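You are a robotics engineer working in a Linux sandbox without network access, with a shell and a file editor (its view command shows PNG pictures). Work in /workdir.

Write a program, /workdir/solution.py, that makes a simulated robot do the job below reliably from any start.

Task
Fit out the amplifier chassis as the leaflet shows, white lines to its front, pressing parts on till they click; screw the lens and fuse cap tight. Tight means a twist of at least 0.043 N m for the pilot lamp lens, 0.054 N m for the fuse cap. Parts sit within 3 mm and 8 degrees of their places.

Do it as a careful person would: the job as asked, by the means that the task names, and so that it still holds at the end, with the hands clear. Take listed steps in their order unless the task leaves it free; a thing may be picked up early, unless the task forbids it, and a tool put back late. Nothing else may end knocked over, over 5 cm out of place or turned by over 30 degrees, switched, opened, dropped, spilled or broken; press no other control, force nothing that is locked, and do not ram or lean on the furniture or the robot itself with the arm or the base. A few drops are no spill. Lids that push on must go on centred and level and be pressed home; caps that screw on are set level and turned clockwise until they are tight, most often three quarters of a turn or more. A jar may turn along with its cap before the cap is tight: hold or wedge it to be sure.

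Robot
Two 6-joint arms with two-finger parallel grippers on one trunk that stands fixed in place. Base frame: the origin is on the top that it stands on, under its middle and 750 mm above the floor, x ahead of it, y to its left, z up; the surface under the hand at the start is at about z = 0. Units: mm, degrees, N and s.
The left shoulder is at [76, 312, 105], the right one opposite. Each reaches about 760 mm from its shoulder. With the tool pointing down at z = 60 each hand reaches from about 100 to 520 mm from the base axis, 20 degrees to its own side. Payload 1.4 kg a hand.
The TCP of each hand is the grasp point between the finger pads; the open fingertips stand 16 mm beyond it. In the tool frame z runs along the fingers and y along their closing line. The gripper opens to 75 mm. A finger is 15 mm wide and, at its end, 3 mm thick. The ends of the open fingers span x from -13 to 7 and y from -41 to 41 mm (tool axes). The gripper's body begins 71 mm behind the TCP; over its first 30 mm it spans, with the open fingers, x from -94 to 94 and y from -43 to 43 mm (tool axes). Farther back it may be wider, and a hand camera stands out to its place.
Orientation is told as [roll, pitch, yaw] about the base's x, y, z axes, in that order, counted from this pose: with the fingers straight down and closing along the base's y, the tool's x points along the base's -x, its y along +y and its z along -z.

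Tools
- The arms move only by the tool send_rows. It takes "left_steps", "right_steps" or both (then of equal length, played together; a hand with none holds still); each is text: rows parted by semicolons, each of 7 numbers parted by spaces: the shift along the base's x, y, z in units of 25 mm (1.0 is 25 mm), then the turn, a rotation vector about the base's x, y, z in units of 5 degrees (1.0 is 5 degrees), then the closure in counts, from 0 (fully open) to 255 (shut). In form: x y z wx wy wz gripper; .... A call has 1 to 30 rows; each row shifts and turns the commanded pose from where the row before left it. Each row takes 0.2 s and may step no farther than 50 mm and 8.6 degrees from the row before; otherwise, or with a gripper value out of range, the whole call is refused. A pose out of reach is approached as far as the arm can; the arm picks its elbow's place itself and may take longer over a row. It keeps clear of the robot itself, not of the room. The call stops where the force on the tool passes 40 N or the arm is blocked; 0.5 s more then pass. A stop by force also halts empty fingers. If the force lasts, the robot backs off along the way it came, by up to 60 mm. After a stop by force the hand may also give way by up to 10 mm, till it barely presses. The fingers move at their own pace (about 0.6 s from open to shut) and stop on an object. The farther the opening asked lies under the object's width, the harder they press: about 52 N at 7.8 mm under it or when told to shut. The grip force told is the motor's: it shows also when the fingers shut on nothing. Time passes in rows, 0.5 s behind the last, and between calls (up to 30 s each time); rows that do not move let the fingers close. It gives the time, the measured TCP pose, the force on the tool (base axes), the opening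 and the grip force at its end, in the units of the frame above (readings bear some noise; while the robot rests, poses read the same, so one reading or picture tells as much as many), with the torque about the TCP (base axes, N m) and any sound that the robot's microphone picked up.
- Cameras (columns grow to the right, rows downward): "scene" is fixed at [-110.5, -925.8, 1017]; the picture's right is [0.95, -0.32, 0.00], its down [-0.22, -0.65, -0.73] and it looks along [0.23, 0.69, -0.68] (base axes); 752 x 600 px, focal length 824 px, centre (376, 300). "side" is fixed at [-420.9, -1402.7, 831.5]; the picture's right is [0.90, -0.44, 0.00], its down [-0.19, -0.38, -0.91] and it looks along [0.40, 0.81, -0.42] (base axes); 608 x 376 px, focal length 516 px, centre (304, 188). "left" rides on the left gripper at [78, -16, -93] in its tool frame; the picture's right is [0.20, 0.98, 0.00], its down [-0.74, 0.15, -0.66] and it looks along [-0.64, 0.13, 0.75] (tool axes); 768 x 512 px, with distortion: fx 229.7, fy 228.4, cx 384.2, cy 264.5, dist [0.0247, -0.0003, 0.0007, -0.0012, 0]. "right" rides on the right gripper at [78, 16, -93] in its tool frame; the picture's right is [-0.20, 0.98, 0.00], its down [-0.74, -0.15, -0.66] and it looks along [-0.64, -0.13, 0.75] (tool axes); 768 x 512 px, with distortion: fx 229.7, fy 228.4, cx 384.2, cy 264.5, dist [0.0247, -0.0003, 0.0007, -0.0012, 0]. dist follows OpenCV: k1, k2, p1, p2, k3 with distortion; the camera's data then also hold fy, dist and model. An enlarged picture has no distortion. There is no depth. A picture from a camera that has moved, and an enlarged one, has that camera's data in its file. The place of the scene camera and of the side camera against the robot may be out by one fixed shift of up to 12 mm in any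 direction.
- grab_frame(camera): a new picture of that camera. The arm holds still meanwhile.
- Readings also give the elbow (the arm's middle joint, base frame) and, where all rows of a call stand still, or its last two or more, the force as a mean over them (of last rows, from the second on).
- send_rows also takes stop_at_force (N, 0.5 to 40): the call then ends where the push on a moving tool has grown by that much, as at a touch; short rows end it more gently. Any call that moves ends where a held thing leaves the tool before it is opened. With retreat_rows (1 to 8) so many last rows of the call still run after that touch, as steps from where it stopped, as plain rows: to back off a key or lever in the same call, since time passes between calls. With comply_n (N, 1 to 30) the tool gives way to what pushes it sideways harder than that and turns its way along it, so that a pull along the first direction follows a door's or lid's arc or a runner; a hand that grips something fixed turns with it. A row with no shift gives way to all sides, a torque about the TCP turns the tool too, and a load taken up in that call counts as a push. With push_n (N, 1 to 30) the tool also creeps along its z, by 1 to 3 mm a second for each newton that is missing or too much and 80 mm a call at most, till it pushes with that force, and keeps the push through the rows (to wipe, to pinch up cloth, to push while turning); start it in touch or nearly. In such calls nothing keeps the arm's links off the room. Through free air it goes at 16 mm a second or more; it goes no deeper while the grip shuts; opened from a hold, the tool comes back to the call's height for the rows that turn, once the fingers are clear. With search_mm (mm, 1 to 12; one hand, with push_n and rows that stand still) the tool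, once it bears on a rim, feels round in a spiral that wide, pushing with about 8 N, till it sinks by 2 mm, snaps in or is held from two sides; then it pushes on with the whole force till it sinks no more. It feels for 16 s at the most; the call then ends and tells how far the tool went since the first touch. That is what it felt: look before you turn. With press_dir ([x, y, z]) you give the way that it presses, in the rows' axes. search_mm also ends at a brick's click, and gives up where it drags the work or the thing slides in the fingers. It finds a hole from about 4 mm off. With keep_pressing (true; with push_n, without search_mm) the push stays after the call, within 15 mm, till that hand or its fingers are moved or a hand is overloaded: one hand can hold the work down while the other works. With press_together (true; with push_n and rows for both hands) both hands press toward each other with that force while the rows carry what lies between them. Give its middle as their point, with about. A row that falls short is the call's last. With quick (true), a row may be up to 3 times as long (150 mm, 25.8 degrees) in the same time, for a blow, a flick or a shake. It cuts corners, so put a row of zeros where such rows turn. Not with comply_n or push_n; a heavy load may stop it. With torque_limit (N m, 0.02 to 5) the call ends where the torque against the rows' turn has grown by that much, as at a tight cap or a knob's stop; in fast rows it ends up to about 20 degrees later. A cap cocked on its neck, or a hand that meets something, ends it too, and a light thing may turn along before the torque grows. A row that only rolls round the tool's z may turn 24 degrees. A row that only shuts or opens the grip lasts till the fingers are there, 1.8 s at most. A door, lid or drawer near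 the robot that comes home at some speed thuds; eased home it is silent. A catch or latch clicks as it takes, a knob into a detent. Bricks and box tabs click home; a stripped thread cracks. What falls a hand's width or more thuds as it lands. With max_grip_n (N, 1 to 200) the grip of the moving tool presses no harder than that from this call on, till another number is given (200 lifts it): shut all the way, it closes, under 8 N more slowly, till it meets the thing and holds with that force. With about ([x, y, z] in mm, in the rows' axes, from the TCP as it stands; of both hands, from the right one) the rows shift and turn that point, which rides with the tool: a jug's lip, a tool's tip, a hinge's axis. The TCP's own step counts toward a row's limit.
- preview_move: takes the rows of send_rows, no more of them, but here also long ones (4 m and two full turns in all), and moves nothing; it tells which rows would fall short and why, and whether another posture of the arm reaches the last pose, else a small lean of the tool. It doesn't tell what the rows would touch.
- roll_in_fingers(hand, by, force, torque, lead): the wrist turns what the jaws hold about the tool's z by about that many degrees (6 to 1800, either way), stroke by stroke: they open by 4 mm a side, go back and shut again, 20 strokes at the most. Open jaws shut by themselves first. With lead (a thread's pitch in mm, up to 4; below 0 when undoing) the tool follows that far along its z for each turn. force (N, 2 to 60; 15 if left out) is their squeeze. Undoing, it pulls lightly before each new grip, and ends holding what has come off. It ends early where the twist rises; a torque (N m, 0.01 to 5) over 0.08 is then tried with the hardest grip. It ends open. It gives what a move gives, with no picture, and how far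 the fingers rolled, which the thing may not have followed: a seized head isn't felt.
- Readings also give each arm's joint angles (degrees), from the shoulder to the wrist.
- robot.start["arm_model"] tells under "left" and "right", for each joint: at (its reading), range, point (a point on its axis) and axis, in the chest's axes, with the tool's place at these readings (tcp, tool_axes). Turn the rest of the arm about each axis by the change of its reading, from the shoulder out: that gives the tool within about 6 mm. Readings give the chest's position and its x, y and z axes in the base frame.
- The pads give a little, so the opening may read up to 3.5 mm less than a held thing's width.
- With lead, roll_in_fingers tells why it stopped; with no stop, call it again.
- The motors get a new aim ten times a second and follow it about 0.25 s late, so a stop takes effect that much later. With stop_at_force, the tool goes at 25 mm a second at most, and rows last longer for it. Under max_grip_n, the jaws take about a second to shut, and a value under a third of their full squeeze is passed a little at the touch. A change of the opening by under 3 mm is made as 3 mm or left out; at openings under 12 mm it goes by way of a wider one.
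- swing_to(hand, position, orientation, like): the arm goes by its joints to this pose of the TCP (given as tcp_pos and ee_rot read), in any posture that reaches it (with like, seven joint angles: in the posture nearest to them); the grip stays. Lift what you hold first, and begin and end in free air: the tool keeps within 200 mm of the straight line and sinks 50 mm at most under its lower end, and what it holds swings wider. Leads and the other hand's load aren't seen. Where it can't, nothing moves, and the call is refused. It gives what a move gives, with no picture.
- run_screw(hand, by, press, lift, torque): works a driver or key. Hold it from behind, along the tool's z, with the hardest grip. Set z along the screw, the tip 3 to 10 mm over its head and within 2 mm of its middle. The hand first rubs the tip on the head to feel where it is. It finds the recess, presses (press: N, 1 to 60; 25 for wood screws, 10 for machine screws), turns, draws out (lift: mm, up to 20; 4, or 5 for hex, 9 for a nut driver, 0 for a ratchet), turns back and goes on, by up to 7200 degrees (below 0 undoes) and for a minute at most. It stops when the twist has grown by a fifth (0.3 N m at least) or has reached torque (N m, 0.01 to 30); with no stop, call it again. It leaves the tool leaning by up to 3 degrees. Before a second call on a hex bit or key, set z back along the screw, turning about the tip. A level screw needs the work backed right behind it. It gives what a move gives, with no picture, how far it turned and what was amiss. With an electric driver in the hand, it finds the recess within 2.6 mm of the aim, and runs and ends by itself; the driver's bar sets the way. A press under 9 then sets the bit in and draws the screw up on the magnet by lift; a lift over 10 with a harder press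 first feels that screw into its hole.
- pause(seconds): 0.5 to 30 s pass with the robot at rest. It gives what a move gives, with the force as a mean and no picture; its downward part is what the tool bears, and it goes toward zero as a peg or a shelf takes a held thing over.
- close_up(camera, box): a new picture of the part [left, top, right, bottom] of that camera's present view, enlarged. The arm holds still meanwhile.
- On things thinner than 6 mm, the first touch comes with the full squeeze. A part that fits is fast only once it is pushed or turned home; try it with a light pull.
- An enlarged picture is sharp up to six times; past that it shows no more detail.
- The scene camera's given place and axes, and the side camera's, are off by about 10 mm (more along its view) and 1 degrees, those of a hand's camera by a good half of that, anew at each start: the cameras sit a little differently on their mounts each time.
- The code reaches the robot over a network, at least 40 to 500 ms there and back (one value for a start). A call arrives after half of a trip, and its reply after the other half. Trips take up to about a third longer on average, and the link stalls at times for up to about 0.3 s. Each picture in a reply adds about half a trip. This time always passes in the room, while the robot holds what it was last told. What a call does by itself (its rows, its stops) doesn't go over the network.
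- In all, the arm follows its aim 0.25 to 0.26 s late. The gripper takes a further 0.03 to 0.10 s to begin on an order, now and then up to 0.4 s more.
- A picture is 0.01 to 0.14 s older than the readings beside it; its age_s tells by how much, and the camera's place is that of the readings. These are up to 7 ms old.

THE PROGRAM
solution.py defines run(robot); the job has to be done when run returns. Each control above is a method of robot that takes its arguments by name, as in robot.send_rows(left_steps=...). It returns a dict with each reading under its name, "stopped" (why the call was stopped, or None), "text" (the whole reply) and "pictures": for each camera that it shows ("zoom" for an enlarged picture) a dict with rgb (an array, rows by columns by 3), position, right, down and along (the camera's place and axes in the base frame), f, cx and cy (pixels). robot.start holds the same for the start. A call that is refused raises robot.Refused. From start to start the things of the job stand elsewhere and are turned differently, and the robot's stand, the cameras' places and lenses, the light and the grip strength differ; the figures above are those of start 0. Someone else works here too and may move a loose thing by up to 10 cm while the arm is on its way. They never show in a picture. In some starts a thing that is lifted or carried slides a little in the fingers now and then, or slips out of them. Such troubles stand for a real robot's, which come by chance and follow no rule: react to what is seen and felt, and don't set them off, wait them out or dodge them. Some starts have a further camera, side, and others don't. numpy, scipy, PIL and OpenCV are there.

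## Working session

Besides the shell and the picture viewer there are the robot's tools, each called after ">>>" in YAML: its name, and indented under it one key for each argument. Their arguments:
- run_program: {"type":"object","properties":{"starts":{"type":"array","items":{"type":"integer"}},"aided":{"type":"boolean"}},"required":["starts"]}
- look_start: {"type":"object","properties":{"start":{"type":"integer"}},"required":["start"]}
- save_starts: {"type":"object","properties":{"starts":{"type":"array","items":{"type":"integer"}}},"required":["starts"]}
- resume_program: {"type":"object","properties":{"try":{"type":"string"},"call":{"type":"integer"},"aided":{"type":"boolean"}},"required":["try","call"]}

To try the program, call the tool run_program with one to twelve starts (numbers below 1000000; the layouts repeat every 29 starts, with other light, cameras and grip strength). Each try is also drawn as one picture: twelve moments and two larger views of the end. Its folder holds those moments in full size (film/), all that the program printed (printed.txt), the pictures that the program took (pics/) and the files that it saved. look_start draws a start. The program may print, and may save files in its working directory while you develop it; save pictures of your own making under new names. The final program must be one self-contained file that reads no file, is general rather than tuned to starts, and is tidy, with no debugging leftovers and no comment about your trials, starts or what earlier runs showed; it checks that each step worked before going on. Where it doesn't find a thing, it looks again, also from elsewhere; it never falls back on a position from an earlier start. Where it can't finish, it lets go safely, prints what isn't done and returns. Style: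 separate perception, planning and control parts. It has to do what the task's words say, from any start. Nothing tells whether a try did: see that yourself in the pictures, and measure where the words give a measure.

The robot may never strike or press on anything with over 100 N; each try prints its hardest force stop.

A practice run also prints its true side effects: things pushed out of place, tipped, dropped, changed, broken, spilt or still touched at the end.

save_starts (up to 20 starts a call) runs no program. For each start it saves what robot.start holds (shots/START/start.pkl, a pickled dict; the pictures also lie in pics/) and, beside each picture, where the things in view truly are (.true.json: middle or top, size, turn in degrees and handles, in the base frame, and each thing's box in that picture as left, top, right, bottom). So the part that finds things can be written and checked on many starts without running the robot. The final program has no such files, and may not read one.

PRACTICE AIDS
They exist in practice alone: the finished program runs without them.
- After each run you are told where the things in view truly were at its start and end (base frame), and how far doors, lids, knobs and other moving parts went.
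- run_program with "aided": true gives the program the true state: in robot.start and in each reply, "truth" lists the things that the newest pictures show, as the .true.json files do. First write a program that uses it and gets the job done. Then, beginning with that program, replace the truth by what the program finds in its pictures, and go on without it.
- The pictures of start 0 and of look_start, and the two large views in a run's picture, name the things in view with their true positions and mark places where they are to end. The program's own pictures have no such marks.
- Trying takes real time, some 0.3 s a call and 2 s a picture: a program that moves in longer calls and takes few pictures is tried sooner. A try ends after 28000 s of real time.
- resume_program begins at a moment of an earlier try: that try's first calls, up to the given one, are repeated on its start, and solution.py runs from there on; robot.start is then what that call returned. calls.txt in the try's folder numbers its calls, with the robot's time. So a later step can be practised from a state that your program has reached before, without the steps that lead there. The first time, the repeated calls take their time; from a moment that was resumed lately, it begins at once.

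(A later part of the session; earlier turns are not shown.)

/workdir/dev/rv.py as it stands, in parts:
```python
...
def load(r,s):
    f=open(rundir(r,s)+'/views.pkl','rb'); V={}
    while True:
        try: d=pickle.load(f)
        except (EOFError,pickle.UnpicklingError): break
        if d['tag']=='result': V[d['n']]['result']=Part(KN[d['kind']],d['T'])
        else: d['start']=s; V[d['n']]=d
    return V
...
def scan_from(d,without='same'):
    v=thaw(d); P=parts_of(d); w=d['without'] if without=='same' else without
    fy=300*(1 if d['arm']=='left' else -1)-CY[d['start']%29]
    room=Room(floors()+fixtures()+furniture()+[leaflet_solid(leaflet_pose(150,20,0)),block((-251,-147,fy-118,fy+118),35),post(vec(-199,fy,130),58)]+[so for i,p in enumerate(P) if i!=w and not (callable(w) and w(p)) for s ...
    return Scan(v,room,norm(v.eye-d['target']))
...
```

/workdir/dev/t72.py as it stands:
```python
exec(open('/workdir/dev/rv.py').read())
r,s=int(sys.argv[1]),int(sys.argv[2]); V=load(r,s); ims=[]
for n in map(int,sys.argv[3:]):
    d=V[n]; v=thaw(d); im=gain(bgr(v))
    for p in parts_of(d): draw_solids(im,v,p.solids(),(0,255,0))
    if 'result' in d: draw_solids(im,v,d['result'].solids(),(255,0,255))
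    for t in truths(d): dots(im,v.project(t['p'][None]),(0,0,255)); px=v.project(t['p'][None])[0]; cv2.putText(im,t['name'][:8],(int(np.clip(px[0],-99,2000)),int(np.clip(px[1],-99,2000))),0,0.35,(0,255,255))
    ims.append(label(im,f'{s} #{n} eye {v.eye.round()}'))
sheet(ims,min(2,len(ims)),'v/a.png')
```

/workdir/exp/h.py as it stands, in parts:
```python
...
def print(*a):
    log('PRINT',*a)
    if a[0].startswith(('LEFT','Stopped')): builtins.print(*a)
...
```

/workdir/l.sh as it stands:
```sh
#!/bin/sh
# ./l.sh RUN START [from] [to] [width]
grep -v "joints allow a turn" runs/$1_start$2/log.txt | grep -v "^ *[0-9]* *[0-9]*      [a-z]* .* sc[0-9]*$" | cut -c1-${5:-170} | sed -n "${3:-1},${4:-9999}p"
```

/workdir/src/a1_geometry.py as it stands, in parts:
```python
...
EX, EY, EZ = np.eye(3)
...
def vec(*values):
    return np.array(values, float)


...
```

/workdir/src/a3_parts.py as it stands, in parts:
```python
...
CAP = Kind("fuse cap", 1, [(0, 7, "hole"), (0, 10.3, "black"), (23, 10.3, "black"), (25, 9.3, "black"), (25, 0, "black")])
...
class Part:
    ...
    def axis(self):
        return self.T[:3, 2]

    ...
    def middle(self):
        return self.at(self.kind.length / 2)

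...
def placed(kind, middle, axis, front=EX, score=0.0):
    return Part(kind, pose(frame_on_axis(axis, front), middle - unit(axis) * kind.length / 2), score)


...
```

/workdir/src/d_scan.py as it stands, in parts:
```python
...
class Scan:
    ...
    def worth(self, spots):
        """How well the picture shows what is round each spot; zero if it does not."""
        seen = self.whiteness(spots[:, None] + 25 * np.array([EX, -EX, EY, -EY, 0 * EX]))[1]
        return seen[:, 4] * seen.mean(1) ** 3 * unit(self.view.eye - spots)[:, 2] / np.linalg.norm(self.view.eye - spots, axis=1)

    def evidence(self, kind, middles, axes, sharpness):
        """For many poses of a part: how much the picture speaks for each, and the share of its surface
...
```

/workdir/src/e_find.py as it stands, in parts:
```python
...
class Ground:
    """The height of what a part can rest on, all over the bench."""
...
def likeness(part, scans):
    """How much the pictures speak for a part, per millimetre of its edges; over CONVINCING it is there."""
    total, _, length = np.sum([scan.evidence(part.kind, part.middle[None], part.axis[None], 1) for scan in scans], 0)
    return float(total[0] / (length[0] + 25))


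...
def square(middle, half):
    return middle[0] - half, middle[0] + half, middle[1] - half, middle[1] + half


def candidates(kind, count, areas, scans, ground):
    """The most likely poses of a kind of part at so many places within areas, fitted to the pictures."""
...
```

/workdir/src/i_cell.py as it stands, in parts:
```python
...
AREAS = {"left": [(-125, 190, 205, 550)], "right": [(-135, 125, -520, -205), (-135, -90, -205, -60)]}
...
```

View /workdir/v/a.png

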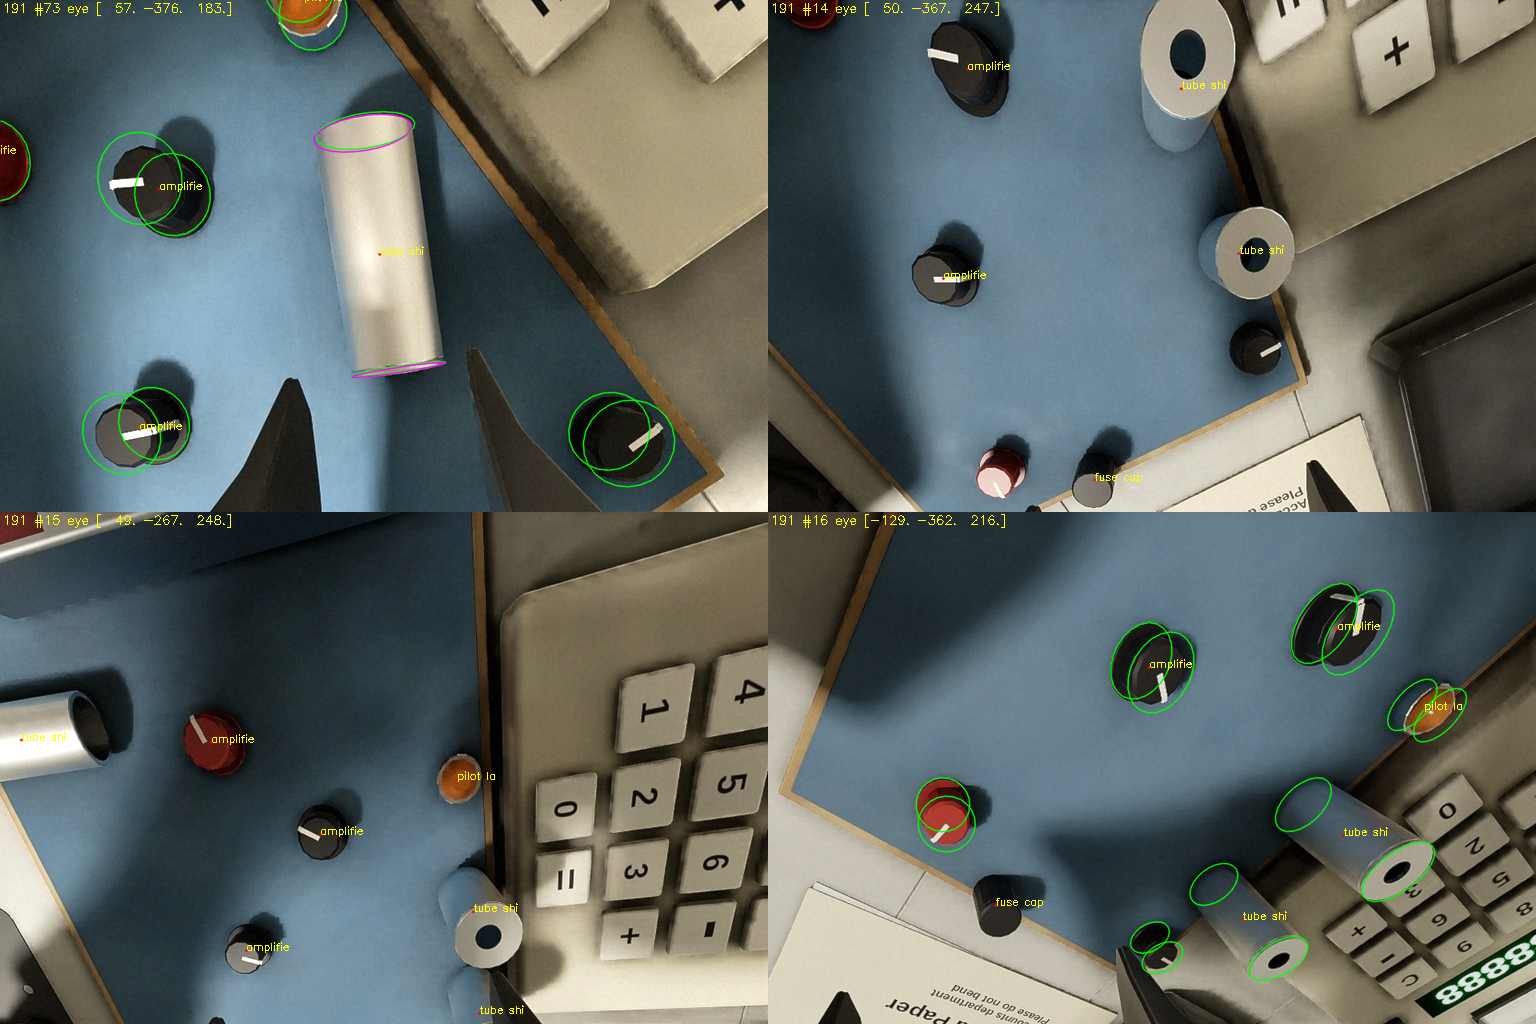

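```bash
cd /workdir; cat src/d_scan.py
```

```text
# ======================================================================================
# Perception: how well a part in a given pose explains a picture
# ======================================================================================

# Mean and spread of warmth (log red/blue), greenness and log brightness; then the share of
# places where what lies behind or round it shows instead.
COLOURS = {
    "mat": ((-0.33, 0.04, 4.3), (0.09, 0.04, 0.7), 0), "table": ((0.16, 0.03, 4.8), (0.11, 0.04, 0.65), 0),
    "wood": ((0.62, 0.08, 4.4), (0.2, 0.05, 0.7), 0), "strip": ((0.9, -0.4, 3.8), (0.3, 0.15, 0.6), 0),
    "steel": ((0.05, 0.02, 4.6), (0.13, 0.04, 0.65), 0.3), "metal": ((0.1, 0.02, 4.9), (0.12, 0.04, 0.5), 0.1),
    "black": ((0.12, 0.02, 3.4), (0.11, 0.05, 0.4), 0.03), "hole": ((0.0, 0.02, 3.1), (0.2, 0.05, 0.5), 0.2),
    "anode": ((0.06, 0.02, 4.3), (0.11, 0.04, 0.4), 0.05), "mica": ((0.12, 0.02, 4.8), (0.13, 0.04, 0.45), 0.2),
    "mirror": ((0.1, 0.02, 4.3), (0.25, 0.05, 0.7), 0.4), "pins": ((0.1, 0.02, 4.2), (0.15, 0.05, 0.6), 0.4),
    "red": ((1.25, -0.55, 3.9), (0.3, 0.16, 0.5), 0.02), "blue": ((-1.05, -0.2, 4.1), (0.3, 0.1, 0.55), 0.02),
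    "amber": ((1.35, 0.08, 4.3), (0.35, 0.12, 0.5), 0.02), "cream": ((0.27, 0.04, 4.9), (0.12, 0.04, 0.5), 0.05),
    "glass": ((0.08, 0.02, 4.6), (0.15, 0.04, 0.5), 0.4)}
MATERIALS = list(COLOURS)


class Probes:
    """Points on a kind of part, in axes that turn with the viewer: x toward it, z along the part.

    Patches tell the colour that is to be expected, edges a line along their tangent. Their weights,
    area and length as seen, are tabled by the angle between the part's axis and the viewer."""

    STEP = 5.0

    def __init__(self, kind):
        self.heights = np.array([0.0] + [h + 1e-3 * i for i, (h, _, _) in enumerate(kind.outline)])
        self.radii = np.array([0.0] + [r for _, r, _ in kind.outline])
        angles = np.radians(np.arange(0, 181, self.STEP))
        self.ways = np.column_stack([np.sin(angles), 0 * angles, np.cos(angles)])
        patches, edges = [], []
        corners = [(0.0, 0.0, None)] + kind.outline
        for (h0, r0, _), (h1, r1, material) in zip(corners[:-1], corners[1:]):
            length = math.hypot(h1 - h0, r1 - r0)
            count = math.ceil(length / 7)
            for t in (np.arange(count) + 0.5) / count:
                h, r = h0 + t * (h1 - h0), r0 + t * (r1 - r0)
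                for u in map(level, range(18, 360, 36)):
                    normal = (u * (h1 - h0) - EZ * (r1 - r0)) / length
                    patches.append((r * u + h * EZ, normal, 0.63 * r * length / count, MATERIALS.index(material)))
            edges += self._sides(h0, r0, h1, r1, 1.0, {"pins": (1, 0.5, 0), "glass": ()}.get(material, (1,)))
            if r1 > 0 and material not in ("pins", "glass") and length > 1.5:
                edges += self._rim(h1, r1, 1.0)
        if kind.glass:
            low, high, r = kind.glass
            edges += self._sides(low, r, high, r, 0.6, (1,)) + self._rim(low, r, 0.4)
        points, normals, areas, materials = map(np.array, zip(*patches))
        weights = np.maximum(self.ways @ normals.T, 0) * areas * self._visible(points)
        used = weights.max(0) > 1
        self.patches, self.patch_weights, self.materials = self._padded(points[used]), weights[:, used].astype(np.float32), materials[used]
        points, tangents, lengths = map(np.array, zip(*edges))
        weights = np.sqrt(1.0001 - (self.ways @ tangents.T) ** 2) * lengths * self._visible(points)
        self.edges, self.edge_weights, self.tangents = self._padded(points), weights.astype(np.float32), tangents.astype(np.float32)

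    @staticmethod
    def _padded(points):
        return np.column_stack([points, np.ones(len(points))]).astype(np.float32)

    @staticmethod
    def _rim(h, r, strength):
        count = 8 if r < 7 else 14
        return [(r * u + h * EZ, cross(EZ, u), strength * 2 * math.pi * r / count) for u in map(level, np.arange(count) * 360 / count)]

    @staticmethod
    def _sides(h0, r0, h1, r1, strength, shares):
        if h1 - h0 < 2 or r0 - r1 > h1 - h0:
            return []
        count = math.ceil((h1 - h0) / 6)
        outs = {(math.sqrt(1 - s * s), sign * s, 0) for s in shares for sign in (1, -1)}
        return [((r0 + t * (r1 - r0)) * vec(*u) + (h0 + t * (h1 - h0)) * EZ, unit((r1 - r0) * vec(*u) + (h1 - h0) * EZ), strength * (h1 - h0) / count)
                for t in (np.arange(count) + 0.5) / count for u in sorted(outs)]

    def _visible(self, points):
        steps = np.geomspace(0.6, 90, 50)[:, None, None]
        seen = []
        for way in self.ways:
            p = points + steps * way
            seen.append(np.all(np.hypot(p[..., 0], p[..., 1]) > np.interp(p[..., 2], self.heights, self.radii, -1, -1) - 0.3, 0))
        return np.array(seen)


probes_of = functools.lru_cache(maxsize=None)(Probes)


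def thin_edges(view):
    """One pixel wide edges, as the cosine and sine of twice their direction, fading where they are weak."""
    smooth = np.log(view.blurred(1.1) + 14.0)
    gx, gy = (cv2.Sobel(smooth, -1, dx, 1 - dx, scale=0.125) for dx in (1, 0))
    mean = np.full((1, 3), 1 / 3, np.float32)
    a, b = cv2.transform(gy * gy - gx * gx, mean), cv2.transform(-2 * gx * gy, mean)
    power = np.hypot(a, b) + 1e-9
    nx, ny = cv2.polarToCart(None, cv2.phase(-a, -b) / 2)
    x, y = np.meshgrid(np.arange(view.width, dtype=np.float32), np.arange(view.height, dtype=np.float32))
    beside = np.maximum(*[cv2.remap(power, x + s * nx, y + s * ny, cv2.INTER_LINEAR) for s in (1, -1)])
    strength = (power > beside) * np.clip(np.log(power / 0.012 ** 2) / 3.2, 0, 1) / power
    return a * strength, b * strength


class Scan:
    """A picture made ready for finding parts at about a distance, against the room that is known."""

    CELL = 4
    BLURS = (2.4, 1.0, 0.4)

    def __init__(self, view, room, distance):
        self.view, self.scale = view, view.f[0] / distance
        self.size = (view.width // self.CELL, view.height // self.CELL)
        grid = (np.stack(np.meshgrid(*map(np.arange, self.size)), -1).reshape(-1, 2) + 0.5) * self.CELL
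        solid, depth = (a.reshape(self.size[::-1]) for a in room.cast(view.eye, view.rays(grid)))
        self.behind = np.array([MATERIALS.index(s.material) if s.material in COLOURS else -1 for s in room.solids])[solid]
        self.depth = depth.astype(np.float32)
        self.free = np.pad(np.ones(np.subtract(self.size[::-1], 2), np.float32), 1)
        self.cover(view.hand, 0.8)
        self.colour_maps = self._colour_maps()
        self.edge_maps = self._edge_maps()

    def cover(self, balls, spare=0.0):
        """Leaves out what these balls (x, y, z, radius) hide."""
        view = self.view
        c = apply(inv(view.T), balls[:, :3])
        for centre, ahead, radius in zip(view.pixels_of(c), c, balls[:, 3]):
            if ahead[2] > 0.5 * norm(ahead) > radius:
                size = (radius + spare) * view.f[0] * norm(ahead) / ahead[2] ** 2
                cv2.circle(self.free, tuple(int(v) for v in centre / self.CELL), round(size / self.CELL), 0, -1)

    def _colour_maps(self):
        """For each material, how much better it explains each place than the room behind does."""
        r, g, b = np.log(cv2.resize(self.view.rgb, self.size, interpolation=cv2.INTER_AREA).astype(np.float32) + 8).transpose(2, 0, 1)
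        colour = np.stack([r - b, g - (r + b) / 2, (r + g + b) / 3], -1)
        mat = (self.behind == 0) & (self.free > 0) & (colour[..., 0] < -0.12)
        if mat.sum() > 500:
            colour[..., :2] -= np.clip(np.median(colour[mat], 0) - COLOURS["mat"][0], -0.12, 0.12)[:2]
        odds = np.array([(1 + np.sum(((colour - np.float32(mean)) / np.float32(spread)) ** 2, -1) / 5) ** -4 / np.prod(spread)
                         for mean, spread, _ in COLOURS.values()])
        room = np.take_along_axis(odds, np.maximum(self.behind, 0)[None], 0)[0]
        room = np.where(self.behind < 0, 0.5 * odds[MATERIALS.index("table")] + 0.3 * odds[MATERIALS.index("black")] + 6, room) + 0.5
        shares = np.float32([share for _, _, share in COLOURS.values()])[:, None, None]
        return (np.clip(np.log((1 - shares) * (odds + 0.5) / room + shares), -2.5, 2.5) * self.free).astype(np.float32).reshape(-1, self.size[0])

    def _edge_maps(self):
        free = cv2.resize(self.free, (self.view.width, self.view.height))
        a, b = thin_edges(self.view)
        thin, maps = cv2.merge([a * free, b * free]), []
        for blur in self.BLURS:
            sigma = max(0.9, blur * self.scale)
            shrink = 2 ** int(min(2, math.log2(max(1, sigma / 1.2))))
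            small = cv2.resize(thin, None, fx=1 / shrink, fy=1 / shrink, interpolation=cv2.INTER_AREA)
            field = cv2.GaussianBlur(small, (0, 0), sigma / shrink) * (2.5 * sigma)
            field /= np.maximum(1, np.hypot(field[..., :1], field[..., 1:]) ** 0.7)
            maps.append((shrink, field))
        return maps

    def _look(self, points, frames, slack=6.0):
        """The pixels of probes, their own directions, and whether nothing known hides them by more than slack."""
        c = points @ frames
        n = c[..., :2] / np.maximum(c[..., 2:], 5)
        pixels = n * np.float32(self.view.f) + np.float32(self.view.centre)
        cells = np.clip(pixels / self.CELL - 0.5, 0, np.float32(self.size) - 1)
        reach = c[..., 2] * np.sqrt(1 + n[..., 0] ** 2 + n[..., 1] ** 2)
        seen = cv2.remap(self.free, cells, None, cv2.INTER_NEAREST) * (cv2.remap(self.depth, cells, None, cv2.INTER_NEAREST) > reach - slack)
        return pixels, cells, n, seen

    def worth(self, spots):
        """How well the picture shows what is round each spot; zero if it does not."""
        seen = self.whiteness(spots[:, None] + 25 * np.array([EX, -EX, EY, -EY, 0 * EX]))[1]
        return seen[:, 4] * seen.mean(1) ** 3 * unit(self.view.eye - spots)[:, 2] / np.linalg.norm(self.view.eye - spots, axis=1)

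    def evidence(self, kind, middles, axes, sharpness):
        """For many poses of a part: how much the picture speaks for each, and the share of its surface
        and the length of its edges that are in sight."""
        probes, view = probes_of(kind), self.view
        toward = unit(view.eye - middles)
        row = np.rint(np.degrees(np.arccos(np.clip(np.sum(axes * toward, 1), -1, 1))) / probes.STEP).astype(int)
        side = unit(np.cross(axes, toward + 1e-6 * EX))
        frames = np.float32(np.stack([np.cross(side, axes), side, axes, middles - axes * kind.length / 2 - view.eye], 1) @ view.T[:3, :3])
        slack = min(6.0, 0.7 * kind.radius)
        _, cells, _, seen = self._look(probes.patches, frames, slack)
        cells[..., 1] += probes.materials * self.size[1]
        weights = probes.patch_weights[row]
        colours = np.sum(cv2.remap(self.colour_maps, cells, None, cv2.INTER_LINEAR) * seen * weights, 1)
        shown = np.sum(seen * weights, 1) / weights.sum(1)
        pixels, _, n, seen = self._look(probes.edges, frames, slack)
        t = probes.tangents @ frames[:, :3]
        dx, dy = t[..., 0] - n[..., 0] * t[..., 2], t[..., 1] - n[..., 1] * t[..., 2]
        shrink, field = self.edge_maps[sharpness]
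        found = cv2.remap(field, pixels / shrink - 0.5, None, cv2.INTER_LINEAR)
        along = (found[..., 0] * (dx * dx - dy * dy) + found[..., 1] * 2 * dx * dy) / (dx * dx + dy * dy + 1e-6)
        lengths = seen * probes.edge_weights[row]
        lines = np.sum((along - (0.3, 0.22, 0.15)[sharpness]) * lengths, 1)
        return lines + (0.08, 0.06, 0.03)[sharpness] * max(1.0, 9 / kind.radius) * colours, shown, lengths.sum(1)

    def whiteness(self, points):
        """The logarithm of the weakest colour at points, and whether they are in sight."""
        local = np.float32(apply(inv(self.view.T), points.reshape(len(points), -1, 3)))
        pixels, _, _, seen = self._look(local, np.eye(3, dtype=np.float32))
        white = np.log(self.view.sample(pixels, self.view.rgb).min(-1) + 10.0)
        return white.reshape(points.shape[:-1]), seen.reshape(points.shape[:-1])
```

```bash
cd /workdir; cat > dev/t73.py <<'E'
exec(open('/workdir/dev/rv.py').read())
V=load(29,191); g=Ground()
print([(n,d['arm'],d['call']) for n,d in V.items() if n<20])
ns=[n for n,d in V.items() if d['arm']=='right' and d['call']==79]
scans=[scan_from(V[n]) for n in ns]
true=placed(CAP,vec(-24.5,-451.8,21.5),EZ)
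print('like',likeness(true,scans),[round(likeness(true,[s]),2) for s in scans],[s.worth(true.middle[None]) for s in scans])
print([ (s.evidence(CAP,true.middle[None],true.axis[None],0)) for s in scans])
for p in candidates(CAP,7,AREAS['right'],scans,g): print(p.middle,round(p.tilt),round(p.score),round(likeness(p,scans),2))
for n in (16,17,18):
    s=scan_from(V[n]); print(n,'true',round(likeness(true,[s]),2),V[n]['target'])
    for p in candidates(CAP,4,[square(V[n]['target'],85)],[s],g): print('  ',p.middle,round(p.tilt),round(p.score),round(likeness(p,[s]),2))
E
timeout 200 python dev/t73.py
```

```text
[(1, 'left', 42), (2, 'left', 42), (3, 'left', 42), (4, 'left', 42), (5, 'left', 42), (6, 'left', 42), (7, 'left', 42), (8, 'left', 42), (9, 'right', 78), (10, 'right', 78), (11, 'right', 78), (12, 'right', 78), (13, 'right', 78), (14, 'right', 78), (15, 'right', 78), (16, 'right', 82), (17, 'right', 85), (18, 'right', 88), (19, 'left', 92)]Traceback (most recent call last):
  File "/workdir/dev/t73.py", line 7, in <module>
    print('like',likeness(true,scans),[round(likeness(true,[s]),2) for s in scans],[s.worth(true.middle[None]) for s in scans])
                 ~~~~~~~~^^^^^^^^^^^^
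  File "/workdir/src/e_find.py", line 58, in likeness
    total, _, length = np.sum([scan.evidence(part.kind, part.middle[None], part.axis[None], 1) for scan in scans], 0)
    ^^^^^^^^^^^^^^^^
TypeError: cannot unpack non-iterable numpy.float64 object
```

```bash
cd /workdir; sed -i "s/d\['call'\]==79/d['call']==78/" dev/t73.py; timeout 200 python dev/t73.py | cut -c1-330
```

```text
[(1, 'left', 42), (2, 'left', 42), (3, 'left', 42), (4, 'left', 42), (5, 'left', 42), (6, 'left', 42), (7, 'left', 42), (8, 'left', 42), (9, 'right', 78), (10, 'right', 78), (11, 'right', 78), (12, 'right', 78), (13, 'right', 78), (14, 'right', 78), (15, 'right', 78), (16, 'right', 82), (17, 'right', 85), (18, 'right', 88), (19,
like 0.5845019780745422 [0.0, 0.0, 0.0, 0.67, 0.62, 0.33, 0.0] [array([0.]), array([0.]), array([0.]), array([0.]), array([0.]), array([0.]), array([0.])]
[(array([0.]), array([0.], dtype=float32), array([0.], dtype=float32)), (array([0.]), array([0.], dtype=float32), array([0.], dtype=float32)), (array([0.]), array([0.], dtype=float32), array([0.], dtype=float32)), (array([141.19]), array([1.], dtype=float32), array([173.35], dtype=float32)), (array([135.69]), array([1.], dtype=f
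[  75.37 -430.03   19.21] 0 97 0.63
[  77.67 -429.97   19.41] 90 76 0.43
[  17.02 -294.89   16.44] 0 91 0.62
[  19.27 -293.32   19.01] 90 48 0.3
[ -32.54 -342.59   18.33] 0 80 0.55
[ -32.54 -342.26   18.03] 90 46 0.26
[ -20.74 -252.55   20.02] 0 78 0.49
[ -19.39 -251.27   20.3 ] 96 39 0.23
[ -25.05 -452.07   22.37] 0 104 0.65
[ -68.37 -428.87   16.71] 0 62 0.44
[ -73.55 -237.59   20.49] 101 37 0.25
[ -75.48 -236.77   21.11] 78 33 0.24
16 true 0.47 [  -5.  -362.5   19. ]
17 true 0.29 [  40. -330.   19.]
18 true 0.47 [ -60. -330.   19.]
   [ -39.75 -341.66   21.93] 0 31 0.23
```

```bash
cd /workdir; grep -H "again.*False\|inplace.*False" runs/029_start*/log.txt | cut -c10-170; echo; grep -H "searched" runs/029_start*/log.txt | cut -c10-190
```

```text
start174/log.txt: 926  1657   again #109 cam0.3 False moved 0.0 like -0.53 black kno [ 15.4 -422. 18.8] t0.0 l-104
start175/log.txt: 745  1152   again #86 cam0.2 False moved 0.0 like -0.47 black kno [ -34.5 -307.9 18.8] t0.0 l1
start180/log.txt: 800  1471   again #95 cam0.2 False moved 0.0 like -0.46 black kno [ 20.3 -274.9 19.1] t0.0 l-161
start187/log.txt:1040  1721   again #122 unplaced cam0.0 False moved 0.0 like 0.00 red knob [ -19.6 -167.9 68.3] t0.0 l-33
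start187/log.txt:1050  1745   again #124 unplaced cam0.0 False moved 0.0 like 0.00 red knob [ -19.2 -167.7 68.5] t0.0 l-31
start187/log.txt:1072  1799   again #128 unplaced cam0.0 False moved 0.0 like 0.00 red knob [ -19.3 -168.2 68.5] t0.0 l-33
start187/log.txt:1082  1824   again #130 unplaced cam0.0 False moved 0.0 like 0.00 red knob [ -19.2 -167.7 68.5] t0.0 l-33
start187/log.txt:1102  1879   again #134 unplaced cam0.0 False moved 0.0 like 0.00 red knob [ -19.5 -168. 68.1] t0.0 l-32
start187/log.txt:1124  1933   again #138 unplaced cam0.0 False moved 0.0 like 0.00 red knob [ -19.4 -168.3 67.9] t0.0 l-32
start187/log.txt:1134  1958   again #140 unplaced cam0.0 False moved 0.0 like 0.00 red knob [ -19.3 -167.5 68.3] t0.0 l-32
start189/log.txt: 772  1164   again #102 unplaced cam0.0 False moved 0.0 like 0.32 pilot lam [ 80.6 -284.6 16.4] t0.0 | err [ 0.6 -0.6 -0.6] t0
start189/log.txt: 786  1194   again #106 unplaced cam0.0 False moved 0.0 like 0.29 pilot lam [ 80.7 -284.5 16.4] t0.0 | err [ 0.7 -0.5 -0.6] t0
start189/log.txt: 792  1204   again #108 unplaced cam0.0 False moved 0.0 like 0.25 pilot lam [ 80.9 -284.4 17.4] t0.0 | err [ 0.9 -0.4 0.4] t0
start190/log.txt: 532   810   again #71 unplaced cam0.0 False moved 0.0 like 0.09 pilot lam [ 80.4 -284.1 18.3] t0.0 | err [ 0.4 -0.1 1.3] t0
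start190/log.txt: 548   848   again #75 unplaced cam0.0 False moved 0.0 like 0.19 pilot lam [ 80.9 -283.6 17.1] t0.0 | err [0.9 0.4 0.1] t0
start191/log.txt: 604  1112   again #82 unplaced cam0.0 False moved 0.0 like 0.25 pilot lam [ 80.8 -284.2 17.2] t0.0 | err [ 0.8 -0.2 0.2] t0
start191/log.txt: 610  1124   again #84 unplaced cam0.0 False moved 0.0 like 0.29 pilot lam [ 80.8 -284.1 16.6] t0.0 | err [ 0.8 -0.1 -0.4] t0
start200/log.txt: 597   986   again #78 unplaced cam0.0 False moved 0.0 like 0.27 pilot lam [ 80.6 -284.1 17.7] t0.0 | err [ 0.6 -0.1 0.7] t0
start200/log.txt: 603   996   again #80 unplaced cam0.0 False moved 0.0 like 0.13 pilot lam [ 81. -283.9 16.9] t0.0 | err [ 1. 0.1 -0.1] t0

start174/log.txt:  94   142  searched True ['red knob [ -51.4 -483.8 10.5] t98.6 l2?']
start174/log.txt: 929  1661  searched True ['black kno [ -58.7 -415.7 18.2] t0.0 l-103']
start175/log.txt: 748  1155  searched True ['black kno [ -76.2 -360.4 18.6] t0.0 l-2 | err [-0.2 -0.4 0.6] t0 dl-1']
start179/log.txt:  91   115  searched True ['red knob [ 59.2 -482.5 10.4] t97.9 l-102?']
start180/log.txt: 218   372  searched True ['capacitor [-31.8 337.9 25.4] t90.0 l145? | err [ 0.2 -0.1 0.4] t90']
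start180/log.txt: 804  1478  searched True ['black kno [ -28.4 -341.7 18.7] t0.0 l-164 | err [ 0.6 -0.7 0.7] t0 dl-2']
start180/log.txt: 927  1733  searched True ['black kno [ 19. 274.9 31. ] t0.0 l-94 | err [ 0. -0.1 1. ] t0 dl-1']
start187/log.txt: 427   663  searched True ['preamp tu [ 27.1 211.3 19.5] t90.0 | err [0.1 0.3 0.5] t90']
start187/log.txt: 432   676  searched True ['preamp tu [ 27.1 211.1 19.1] t90.0 | err [0.1 0.1 0.1] t90']
start187/log.txt: 437   690  searched True ['preamp tu [ 27.1 211.1 19.2] t90.0 | err [0.1 0.1 0.2] t90']
start187/log.txt: 982  1616  searched True ['black kno [ -52.8 -259.6 18.4] t0.0 l-132 | err [ 0.2 -0.6 0.4] t0 dl0']
start187/log.txt:1033  1706  searched True ['red knob [ -19.6 -167.9 68.3] t0.0 l-33']
start187/log.txt:1045  1733  searched True ['red knob [ -19.2 -167.7 68.5] t0.0 l-31']
start187/log.txt:1055  1756  searched True ['red knob [ -19.3 -167.6 69. ] t0.0 l-32']
start187/log.txt:1065  1784  searched True ['red knob [ -19.3 -168.2 68.5] t0.0 l-33']
start187/log.txt:1077  1811  searched True ['red knob [ -19.2 -167.7 68.5] t0.0 l-33']
start187/log.txt:1087  1835  searched True ['red knob [ -19.4 -167.6 68.4] t0.0 l-31']
start187/log.txt:1107  1890  searched True ['red knob [ -19.3 -167.8 68.3] t0.0 l-33']
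start187/log.txt:1117  1918  searched True ['red knob [ -19.4 -168.3 67.9] t0.0 l-32']
start187/log.txt:1129  1945  searched True ['red knob [ -19.3 -167.5 68.3] t0.0 l-32']
start187/log.txt:1139  1969  searched True ['red knob [ -19.2 -167.5 68.2] t0.0 l-32']
start189/log.txt: 767  1156  searched True ['pilot lam [ 80.6 -284.6 16.4] t0.0 | err [ 0.6 -0.6 -0.6] t0']
start189/log.txt: 775  1169  searched True ['pilot lam [ 80.5 -284.3 17.1] t0.0 | err [ 0.5 -0.3 0.1] t0']
start189/log.txt: 781  1186  searched True ['pilot lam [ 80.7 -284.5 16.4] t0.0 | err [ 0.7 -0.5 -0.6] t0']
start189/log.txt: 789  1199  searched True ['pilot lam [ 80.9 -284.4 17.4] t0.0 | err [ 0.9 -0.4 0.4] t0']
start189/log.txt: 795  1209  searched True ['pilot lam [ 81.1 -284.6 16.8] t0.0 | err [ 1.1 -0.6 -0.2] t0']
start190/log.txt: 535   815  searched True ['pilot lam [ 80.9 -283.9 16.3] t0.0 | err [ 0.9 0.1 -0.7] t0']
start190/log.txt: 551   852  searched True ['pilot lam [ 80.8 -284.1 16.6] t0.0 | err [ 0.8 -0.1 -0.4] t0']
start191/log.txt:  88   144  searched True ['fuse cap [-126. -418.7 17.9] t90.0']
start191/log.txt: 607  1118  searched True ['pilot lam [ 80.8 -284.1 16.6] t0.0 | err [ 0.8 -0.1 -0.4] t0']
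start191/log.txt: 613  1129  searched True ['pilot lam [ 80.9 -284.1 16.7] t0.0 | err [ 0.9 -0.1 -0.3] t0']
start191/log.txt: 732  1354  searched True ['fuse cap [ -24.5 -451.7 21.6] t0.0 | err [ 0.5 0.3 -0.4] t0']
start196/log.txt: 121   195  searched True ['power tub [172.2 489.7 15.9] t92.8 l-11? | err [ 2.2 -0.3 -0.1] t93']
start196/log.txt: 125   204  searched True ['power tub [170.8 490.3 15.6] t92.8 l-13? | err [ 0.8 0.3 -0.4] t93']
start196/log.txt: 130   213  searched True ['power tub [170.7 490.4 15.6] t92.8 l-14? | err [ 0.7 0.4 -0.4] t93']
start196/log.txt: 135   223  searched True ['power tub [170.5 490.7 15.5] t92.8 l-14? | err [ 0.5 0.7 -0.5] t93']
start196/log.txt: 140   233  searched True ['power tub [170.6 490.6 15.5] t92.8 l-14? | err [ 0.6 0.6 -0.5] t93']
start197/log.txt: 101   151  searched True ['power tub [206.6 501.4 16. ] t92.8 l63?']
start197/log.txt: 168   256  searched True ['power tub [283.2 511.1 21.5] t104.7 l97?']
start197/log.txt: 176   268  searched True ['power tub [222.7 518.6 15.8] t92.8 l-32?']
start197/log.txt: 181   277  searched True ['power tub [292.7 512. 15.7] t92.8 l-82?']
start197/log.txt: 189   289  searched True ['power tub [226.5 511.6 17.5] t96.5 l-59?']
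start200/log.txt: 600   990  searched True ['pilot lam [ 81. -283.9 16.9] t0.0 | err [ 1. 0.1 -0.1] t0']
start200/log.txt: 606  1002  searched True ['pilot lam [ 80.8 -283.9 16.7] t0.0 | err [ 0.8 0.1 -0.3] t0']
```

```bash
cd /workdir; ./l.sh 029 187 1 9999 190 | sed -n '/^10[0-4][0-9] /p' | head -30; for s in 174 179; do grep -n "red knob" runs/029_start$s/log.txt | cut -c1-200 | head; grep "TAKE" runs/029_start$s/log.txt | tail -9 | cut -c1-150; done;  python dev/t72.py 29 187 121 122 123 124
```

```text
1000  1644   press 12 foot[-59.4 19.6 61.7] t0.7 F[-0.3 0.3 6. ] Mz-0.01 gap17.9 g53 aim[-4.5 -3.6 -7.6] 
1001  1645    > heard: snap
1001  1645   press 20 foot[-59.6 19.4 60.3] t0.7 F[-0.6 -0.2 19.6] Mz-0.03 gap17.9 g53 aim[-8. -6.2 -19.5] CLICK
1003  1648   release foot[-58.5 21.1 61.2] t0.3 F[-0.6 -0.2 0. ] Mz0.08 gap17.9 g53 aim[-0.6 -0.2 -0.1] moved [0.2 0.2 0.1]
1006  1649   inplace #117 cam0.7 True like 0.81 black kno [-59. 21. 70.3] t0.0 l-178 | err [ 0. 0. -0.7] t0 dl1
1006  1649 SEAT shaft 5 red knob cpu 173 mem 330 real 3648
1006  1649  TAKE right park c71.7 [-62.3 -484.2 10.7] t98 lean64 h19 gap19 tool34>64 to [-20. -170. 59.] t0
1010  1660   again #118 cam0.5 True moved 0.2 like 0.72 red knob [ -62.3 -484. 10.6] t99.1 l-83?
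1014  1665   grip moved [0. 0.3 -0. ] foot[-63.3 -474.9 12.1] t99.1 F[-0.5 0.4 1.2] Mz0.01 gap17.9 g53 aim[-0.1 0.2 -0.1]
1015  1667   taken foot[-54.9 -473. 34.9] t99.3 F[0.1 -0.6 -0.1] Mz0.00 gap17.9 g52 aim[0.2 -1.5 2.4]
1016  1670    get_clear right [0.2 -0.4 0. ]
1019  1676   inhand #119 unplaced cam0.0  by [0.6 -0.2 -0.3] like 0.38 red knob [ -18.9 -171.1 84.2] t0.5 l-105?
1020  1679     glide 1 foot[-19.7 -167.9 59.2] t0.6 F[-0.1 0.4 1.4] Mz0.03 gap17.9 g53 aim[0.5 -2.4 -0.2]
1021  1680     glide 1 foot[-17.7 -165.9 59. ] t1.4 F[-1.1 -0.7 2. ] Mz0.03 gap17.9 g53 aim[-2.2 -3.7 -3.8]
1022  1681     glide 1 foot[-18. -166.4 59.1] t1.2 F[-0.3 0.2 0.2] Mz0.04 gap17.9 g53 aim[-1.9 -3.3 -0.5]
1022  1681   touch_down None
1024  1683   release foot[-18. -166.4 59.1] t1.2 F[-0.3 0.2 0.2] Mz0.04 gap17.9 g53 aim[-1.9 -3.3 -0.5] moved [-1.1 -2. -2.5]
1025  1684  TAKE right park c18.6 [-18.1 -166.6 68.4] t1 lean0 h22 gap19 tool1>0 to [-65. -260. 9.] t0
1028  1690   again #120 unplaced cam0.0 True moved 59.6 like 0.43 red knob [ 7.7 -136.4 112.9] t120.9 l-100?
1028  1690   replan
1028  1690  SEARCH red knob [7.7 -136.4 112.9]
1033  1706  searched True ['red knob [ -19.6 -167.9 68.3] t0.0 l-33']
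1033  1706 PRINT red knob: no way is found to take a red knob
1034  1709    get_clear left [-0.3 -0.3 0.1]
1035  1710    get_clear right [0. -0. -0.1]
1035  1710  TAKE right park c19.7 [-19.6 -167.9 68.3] t0 lean0 h22 gap19 tool0>0 to [-35. -245. 9.] t0
1040  1721   again #122 unplaced cam0.0 False moved 0.0 like 0.00 red knob [ -19.6 -167.9 68.3] t0.0 l-33
1040  1721  SEARCH red knob [-19.6 -167.9 68.3]
1045  1733  searched True ['red knob [ -19.2 -167.7 68.5] t0.0 l-31']
1045  1733   replan
12:  79   127 SURVEY right [-0.2 0.4 -0.5 -1.8 -2.2 -1.4] leaflet [174.6 1.9 3. ] missing {'red knob': 1} cpu 35 mem 324 real 272
14:  79   127      red knob [ 68.4 -244.7 19.1] t0.0 l-134 | err [0.4 0.3 1.1] t0 dl1 sc118
22:  79   127  SEARCH red knob [-5. -362.5 0. ]
23:  94   142  searched True ['red knob [ -51.4 -483.8 10.5] t98.6 l2?']
472: 836  1503 SEAT shaft 1 red knob cpu 122 mem 324 real 3241
474: 839  1509   again #99 unplaced cam0.0 True moved 2.0 like 0.80 red knob [ 69.8 -245. 17.7] t0.0 l-137 | err [ 1.8 -0. -0.3] t0 dl-2
477: 847  1520   inhand #100 cam0.2  by [-0.1 -0.6 -0.4] like 0.86 red knob [ -33.6 -259.6 35.5] t0.6 l-178 | err [ 1.4 -1.6 -1.5] t1 dl2
485: 859  1543   again #101 cam0.4 True moved 2.3 like 0.79 red knob [ -36.8 -259.7 18.4] t0.0 l180 | err [ 0.2 -0.7 0.4] t0 dl-0
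489: 867  1557   inhand #102 cam0.6  by [2.7 0.4 1.5] like 0.32 red knob [-54.7 164.6 89.8] t0.4 l178 | err [ 1.3 0.6 -1.2] t1 dl0
496: 878  1569   inplace #103 cam0.9 True like 0.63 red knob [-59. 165. 70.3] t0.0 l-179 | err [ 0. 0. -0.7] t0 dl1
1014  1808  TAKE right SEAT c8.6 [-51.3 -483. 8.8] t0 lean12 h21 gap19 tool12>12 to [-59. -27. 61.] t0
1029  1829  TAKE right park c48.8 [-51.2 -483. 10. ] t96 lean90 h10 gap19 tool10>0 to [-5. -415.7 20.7] t90
1047  1858  TAKE right park c25.0 [-4.8 -424.9 19.3] t90 lean50 h23 gap19 tool40>50 to [40. -395. 9.] t0
1050  1861  TAKE right park c44.1 [-4.4 -423.1 18.8] t103 lean105 h10 gap19 tool2>15 to [40. -385.7 20.7] t90
1068  1890  TAKE right park c25.2 [40.5 -396.3 20. ] t90 lean50 h23 gap19 tool40>50 to [55. -425. 9.] t0
1071  1893  TAKE right park c45.7 [40.3 -394.9 18.5] t101 lean105 h10 gap19 tool4>15 to [55. -415.7 20.7] t90
1088  1918  TAKE right park c24.7 [56.3 -425.7 20.6] t90 lean50 h23 gap19 tool40>50 to [55. -425. 9.] t0
1091  1922  TAKE right park c42.6 [56.1 -424.4 19.4] t101 lean66 h17 gap19 tool35>66 to [-20. -65. 59.] t0
1110  1952  TAKE right SEAT c10.0 [-18.9 -64.4 66.7] t0 lean0 h23 gap19 tool0>0 to [-59. -27. 61.] t0
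12:  79   105 SURVEY right [-0.3 -0.8 0.3 -4.7 -2.1 6.4] leaflet [140.8 22.3 0.7] missing {'red knob': 1} cpu 36 mem 326 real 263
16:  79   105      red knob [ -36.8 -288.8 19.2] t0.0 l144 | err [0.2 0.2 1.2] t0 dl-1 sc105
22:  79   105  SEARCH red knob [-5. -362.5 0. ]
23:  91   115  searched True ['red knob [ 59.2 -482.5 10.4] t97.9 l-102?']
450: 769  1227 SEAT shaft 1 red knob cpu 104 mem 326 real 3000
452: 772  1234   again #94 cam0.6 True moved 1.3 like 0.88 red knob [ -36.1 -288.2 18.3] t0.0 l146 | err [0.9 0.8 0.3] t0 dl1
456: 781  1251   inhand #95 cam0.8  by [1.9 -0.8 -0.4] like 0.76 red knob [-54.1 164.8 92.4] t0.5 l180 | err [-0.1 -0.2 -0.6] t0 dl-0
463: 792  1262   inplace #96 cam0.5 True like 0.83 red knob [-59. 165. 70.3] t0.0 l179 | err [ 0. 0. -0.7] t0 dl-1
549: 914  1470 SEAT shaft 5 red knob cpu 119 mem 326 real 3356
551: 918  1480   again #109 cam0.6 True moved 0.1 like 0.67 red knob [ 59.1 -482.4 10.4] t96.2 l-102?
 769  1227  TAKE left SEAT c6.4 [-36.8 -288.8 19.2] t0 lean0 h22 gap19 tool0>0 to [-59. 165. 61.] t0
 792  1262  TAKE left SEAT c18.6 [74.4 -280.9 19. ] t0 lean12 h27 gap19 tool12>12 to [-59. 117. 61.] t0
 816  1298  TAKE left SEAT c14.5 [17.2 -342.6 18.5] t0 lean12 h21 gap19 tool12>12 to [-59. 69. 61.] t0
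 843  1334  TAKE right park c20.4 [-1.8 -391.9 18.4] t0 lean0 h22 gap19 tool0>0 to [-5. -275. 9.] t0
 862  1363  TAKE left SEAT c7.0 [-4.2 -274.2 17.5] t0 lean0 h22 gap19 tool0>0 to [-59. 21. 61.] t0
 914  1470  TAKE right park c47.8 [59.2 -482.5 10.4] t98 lean66 h20 gap19 tool32>66 to [-20. -125. 59.] t0
 933  1504  TAKE left park c19.0 [-18.3 -121.1 77.8] t1 lean0 h22 gap19 tool1>0 to [-35. -245. 9.] t0
 952  1538  TAKE left park c18.0 [-34.3 -244.7 23.8] t0 lean0 h22 gap19 tool0>0 to [-35. -260. 9.] t0
 970  1564  TAKE left SEAT c5.3 [-35.3 -259.3 17.2] t0 lean0 h22 gap19 tool0>0 to [-59. -27. 61.] t0
```

View /workdir/v/a.png

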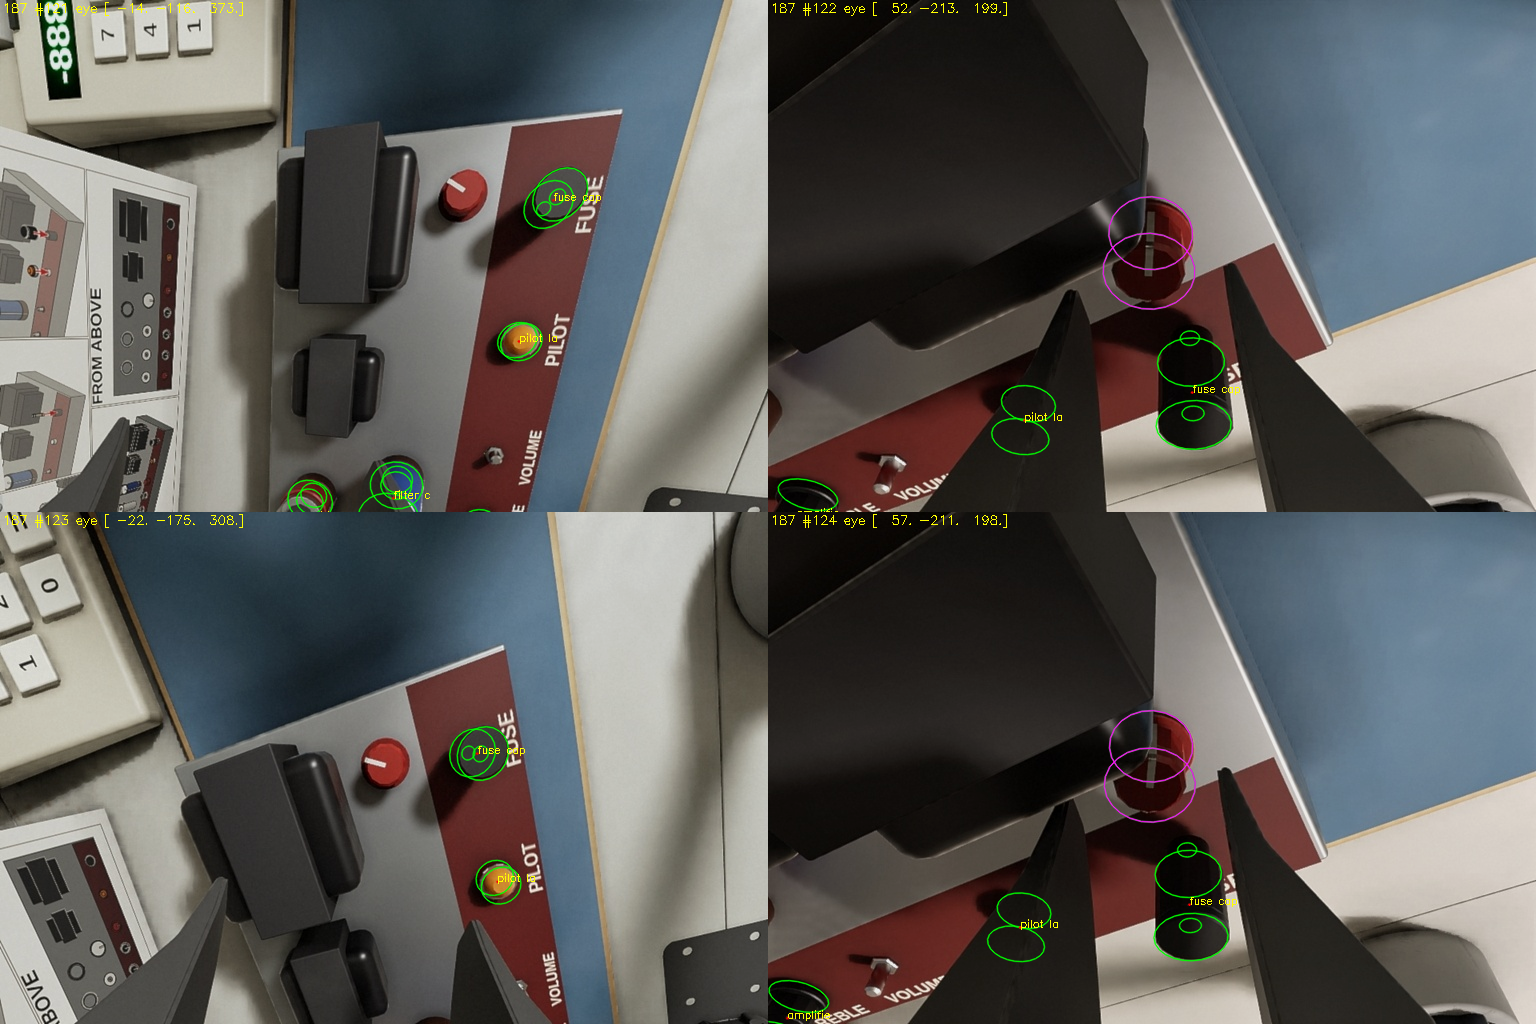

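```bash
cd /workdir; python dev/t72.py 29 190 71 75; cp v/a.png v/b.png; python dev/t72.py 29 200 78 80; python - <<'E'
import cv2,numpy as np
cv2.imwrite('/workdir/v/b.png',cv2.resize(np.vstack([cv2.imread('/workdir/v/b.png'),cv2.imread('/workdir/v/a.png')]),None,fx=.75,fy=.75))
E
./l.sh 029 197 1 40 150 | head -30; python dev/t72.py 29 197 4 5 16 17
```

```text
  42    48   inplace #1 cam0.4 True like 0.59 fuse [-42. 247. 25.] t0.0 | err [0. 0. 0.] t0
  43    70    travel off 2.3/0.6 22s [49.9 -28.1 107.7 79.8 -0.1 -0.3] [50. -28. 108. 80. 0. 0.]
  43    70 SURVEY left [0.1 0.1 0.8 1.8 0.8 0.5] leaflet [155.5 38.9 -7.8] missing {'power tube': 1} cpu 24 mem 322 real 168
  80   127    travel off 0.1/0.9 16s [-49.4 -27.8 107.9 80.2 0.4 -0.2] [-50. -28. 108. 80. 0. 0.]
  80   127 SURVEY right [0.1 -0.9 1.1 5.3 1.4 -0.3] leaflet [155.5 38.9 -7.8] missing {} cpu 35 mem 322 real 262
  80   127  SEARCH power tube [32.5 377.5 0. ]
 101   151  searched True ['power tub [206.6 501.4 16. ] t92.8 l63?']
 101   151 SEAT first power socket power tube cpu 40 mem 322 real 311
 101   151  TAKE left park c39.4 [-40.3 348.8 24.4] t93 lean90 h55 gap28 tool4>0 to [-99.2 403.3 25. ] t90
 104   157   again #23 cam0.4 True moved 0.8 like 0.87 power tub [-39.7 349.1 23.9] t92.8 l-42? | err [ 0.3 0.1 -1.1] t93
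 108   163   grip moved [-0.1 -1.3 -0.2] foot[-13.1 376.9 25.8] t92.8 F[-0.7 0.3 0.8] Mz-0.01 gap27.4 g54 aim[0.7 0.5 0.5]
 109   165   taken foot[-9.4 376.2 47.1] t92.1 F[-1.4 -0.1 -0.5] Mz0.04 gap27.4 g55 aim[0.9 0.9 3.6]
 112   169   inhand #24 cam0.4  by [-1.7 0.1 -0.2] like 0.95 power tub [-80. 370.8 40.4] t89.6 l29? | err [-1. -0.2 -1.6] t91
 113   171     glide 1 foot[-99.2 404.1 24.9] t89.8 F[0.5 0.2 -0.1] Mz0.04 gap27.4 g55 aim[-0.1 -0.8 -0. ]
 114   172     glide 1 foot[-99.4 404.3 23.3] t89.9 F[0.7 0.4 3. ] Mz0.00 gap27.4 g54 aim[0.1 -1.1 -2.4]
 115   173     glide 1 foot[-99.2 404.1 23.4] t89.8 F[0.5 -0.4 0.5] Mz-0.03 gap27.4 g55 aim[-0.1 -0.9 -0.4]
 115   173   touch_down None
 117   176   release foot[-99.2 404.1 23.4] t89.8 F[0.5 -0.4 0.5] Mz-0.03 gap27.4 g55 aim[-0.1 -0.9 -0.4] moved [-0.2 0. 0.1]
 118   178  TAKE left park c19.6 [-79.9 370.8 23.5] t90 lean57 h54 gap28 tool33>57 to [-95. 370. 9.] t0
 121   181   again #25 cam0.6 True moved 2.4 like 0.76 power tub [-78. 371.8 24.5] t92.8 l32? | err [-0. 0.8 -0.5] t93
 124   185     close_in True 2 [-1.1 1.1 1.2] tcp[-72.3 358.8 32. ] F[-1.2 -0.7 -0.5] Mz0.03 gap44.4 g0 aim[1.7 -0.9 0.4]
 125   186   grip moved [0.3 -0.4 -0.2] foot[-96.8 405.4 26.4] t92.8 F[0.2 0.6 1.1] Mz-0.04 gap27.4 g55 aim[1.3 -0.4 0.6]
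 126   188   taken foot[-95.1 404.3 48.1] t92.9 F[-0.1 0.2 -1.1] Mz-0.02 gap27.4 g55 aim[2.3 0.7 3.8]
 129   195   inhand #26 cam0.4  by [-2.6 -0.1 -0.2] like 0.93 power tub [-96.9 370. 62.7] t0.4 l42? | err [ 0.1 0. -1.3] t1 dl-48
 130   197     glide 1 foot[-96.6 369.8 8.4] t0.2 F[-0.2 0.1 -0.9] Mz-0.01 gap27.4 g55 aim[1.4 0.3 0.6]
 131   198     glide 1 foot[-94.5 370.2 7.7] t0.8 F[-0.3 -0.5 1.2] Mz-0.03 gap27.4 g55 aim[0.2 -0.4 -2.6]
 132   199     glide 1 foot[-94.4 370.4 8. ] t0.7 F[0.4 -0.1 -0.6] Mz0.00 gap27.4 g55 aim[0. -0.6 -0.6]
 132   199   touch_down None
 134   201   release foot[-94.4 370.4 8. ] t0.7 F[0.4 -0.1 -0.6] Mz0.00 gap27.4 g55 aim[0. -0.6 -0.6] moved [-0.4 0.1 -0.1]
 135   203  TAKE left SEAT c3.5 [-94.9 370.6 46.5] t1 lean0 h58 gap28 tool1>0 to [51. 140. 61.] t0
```

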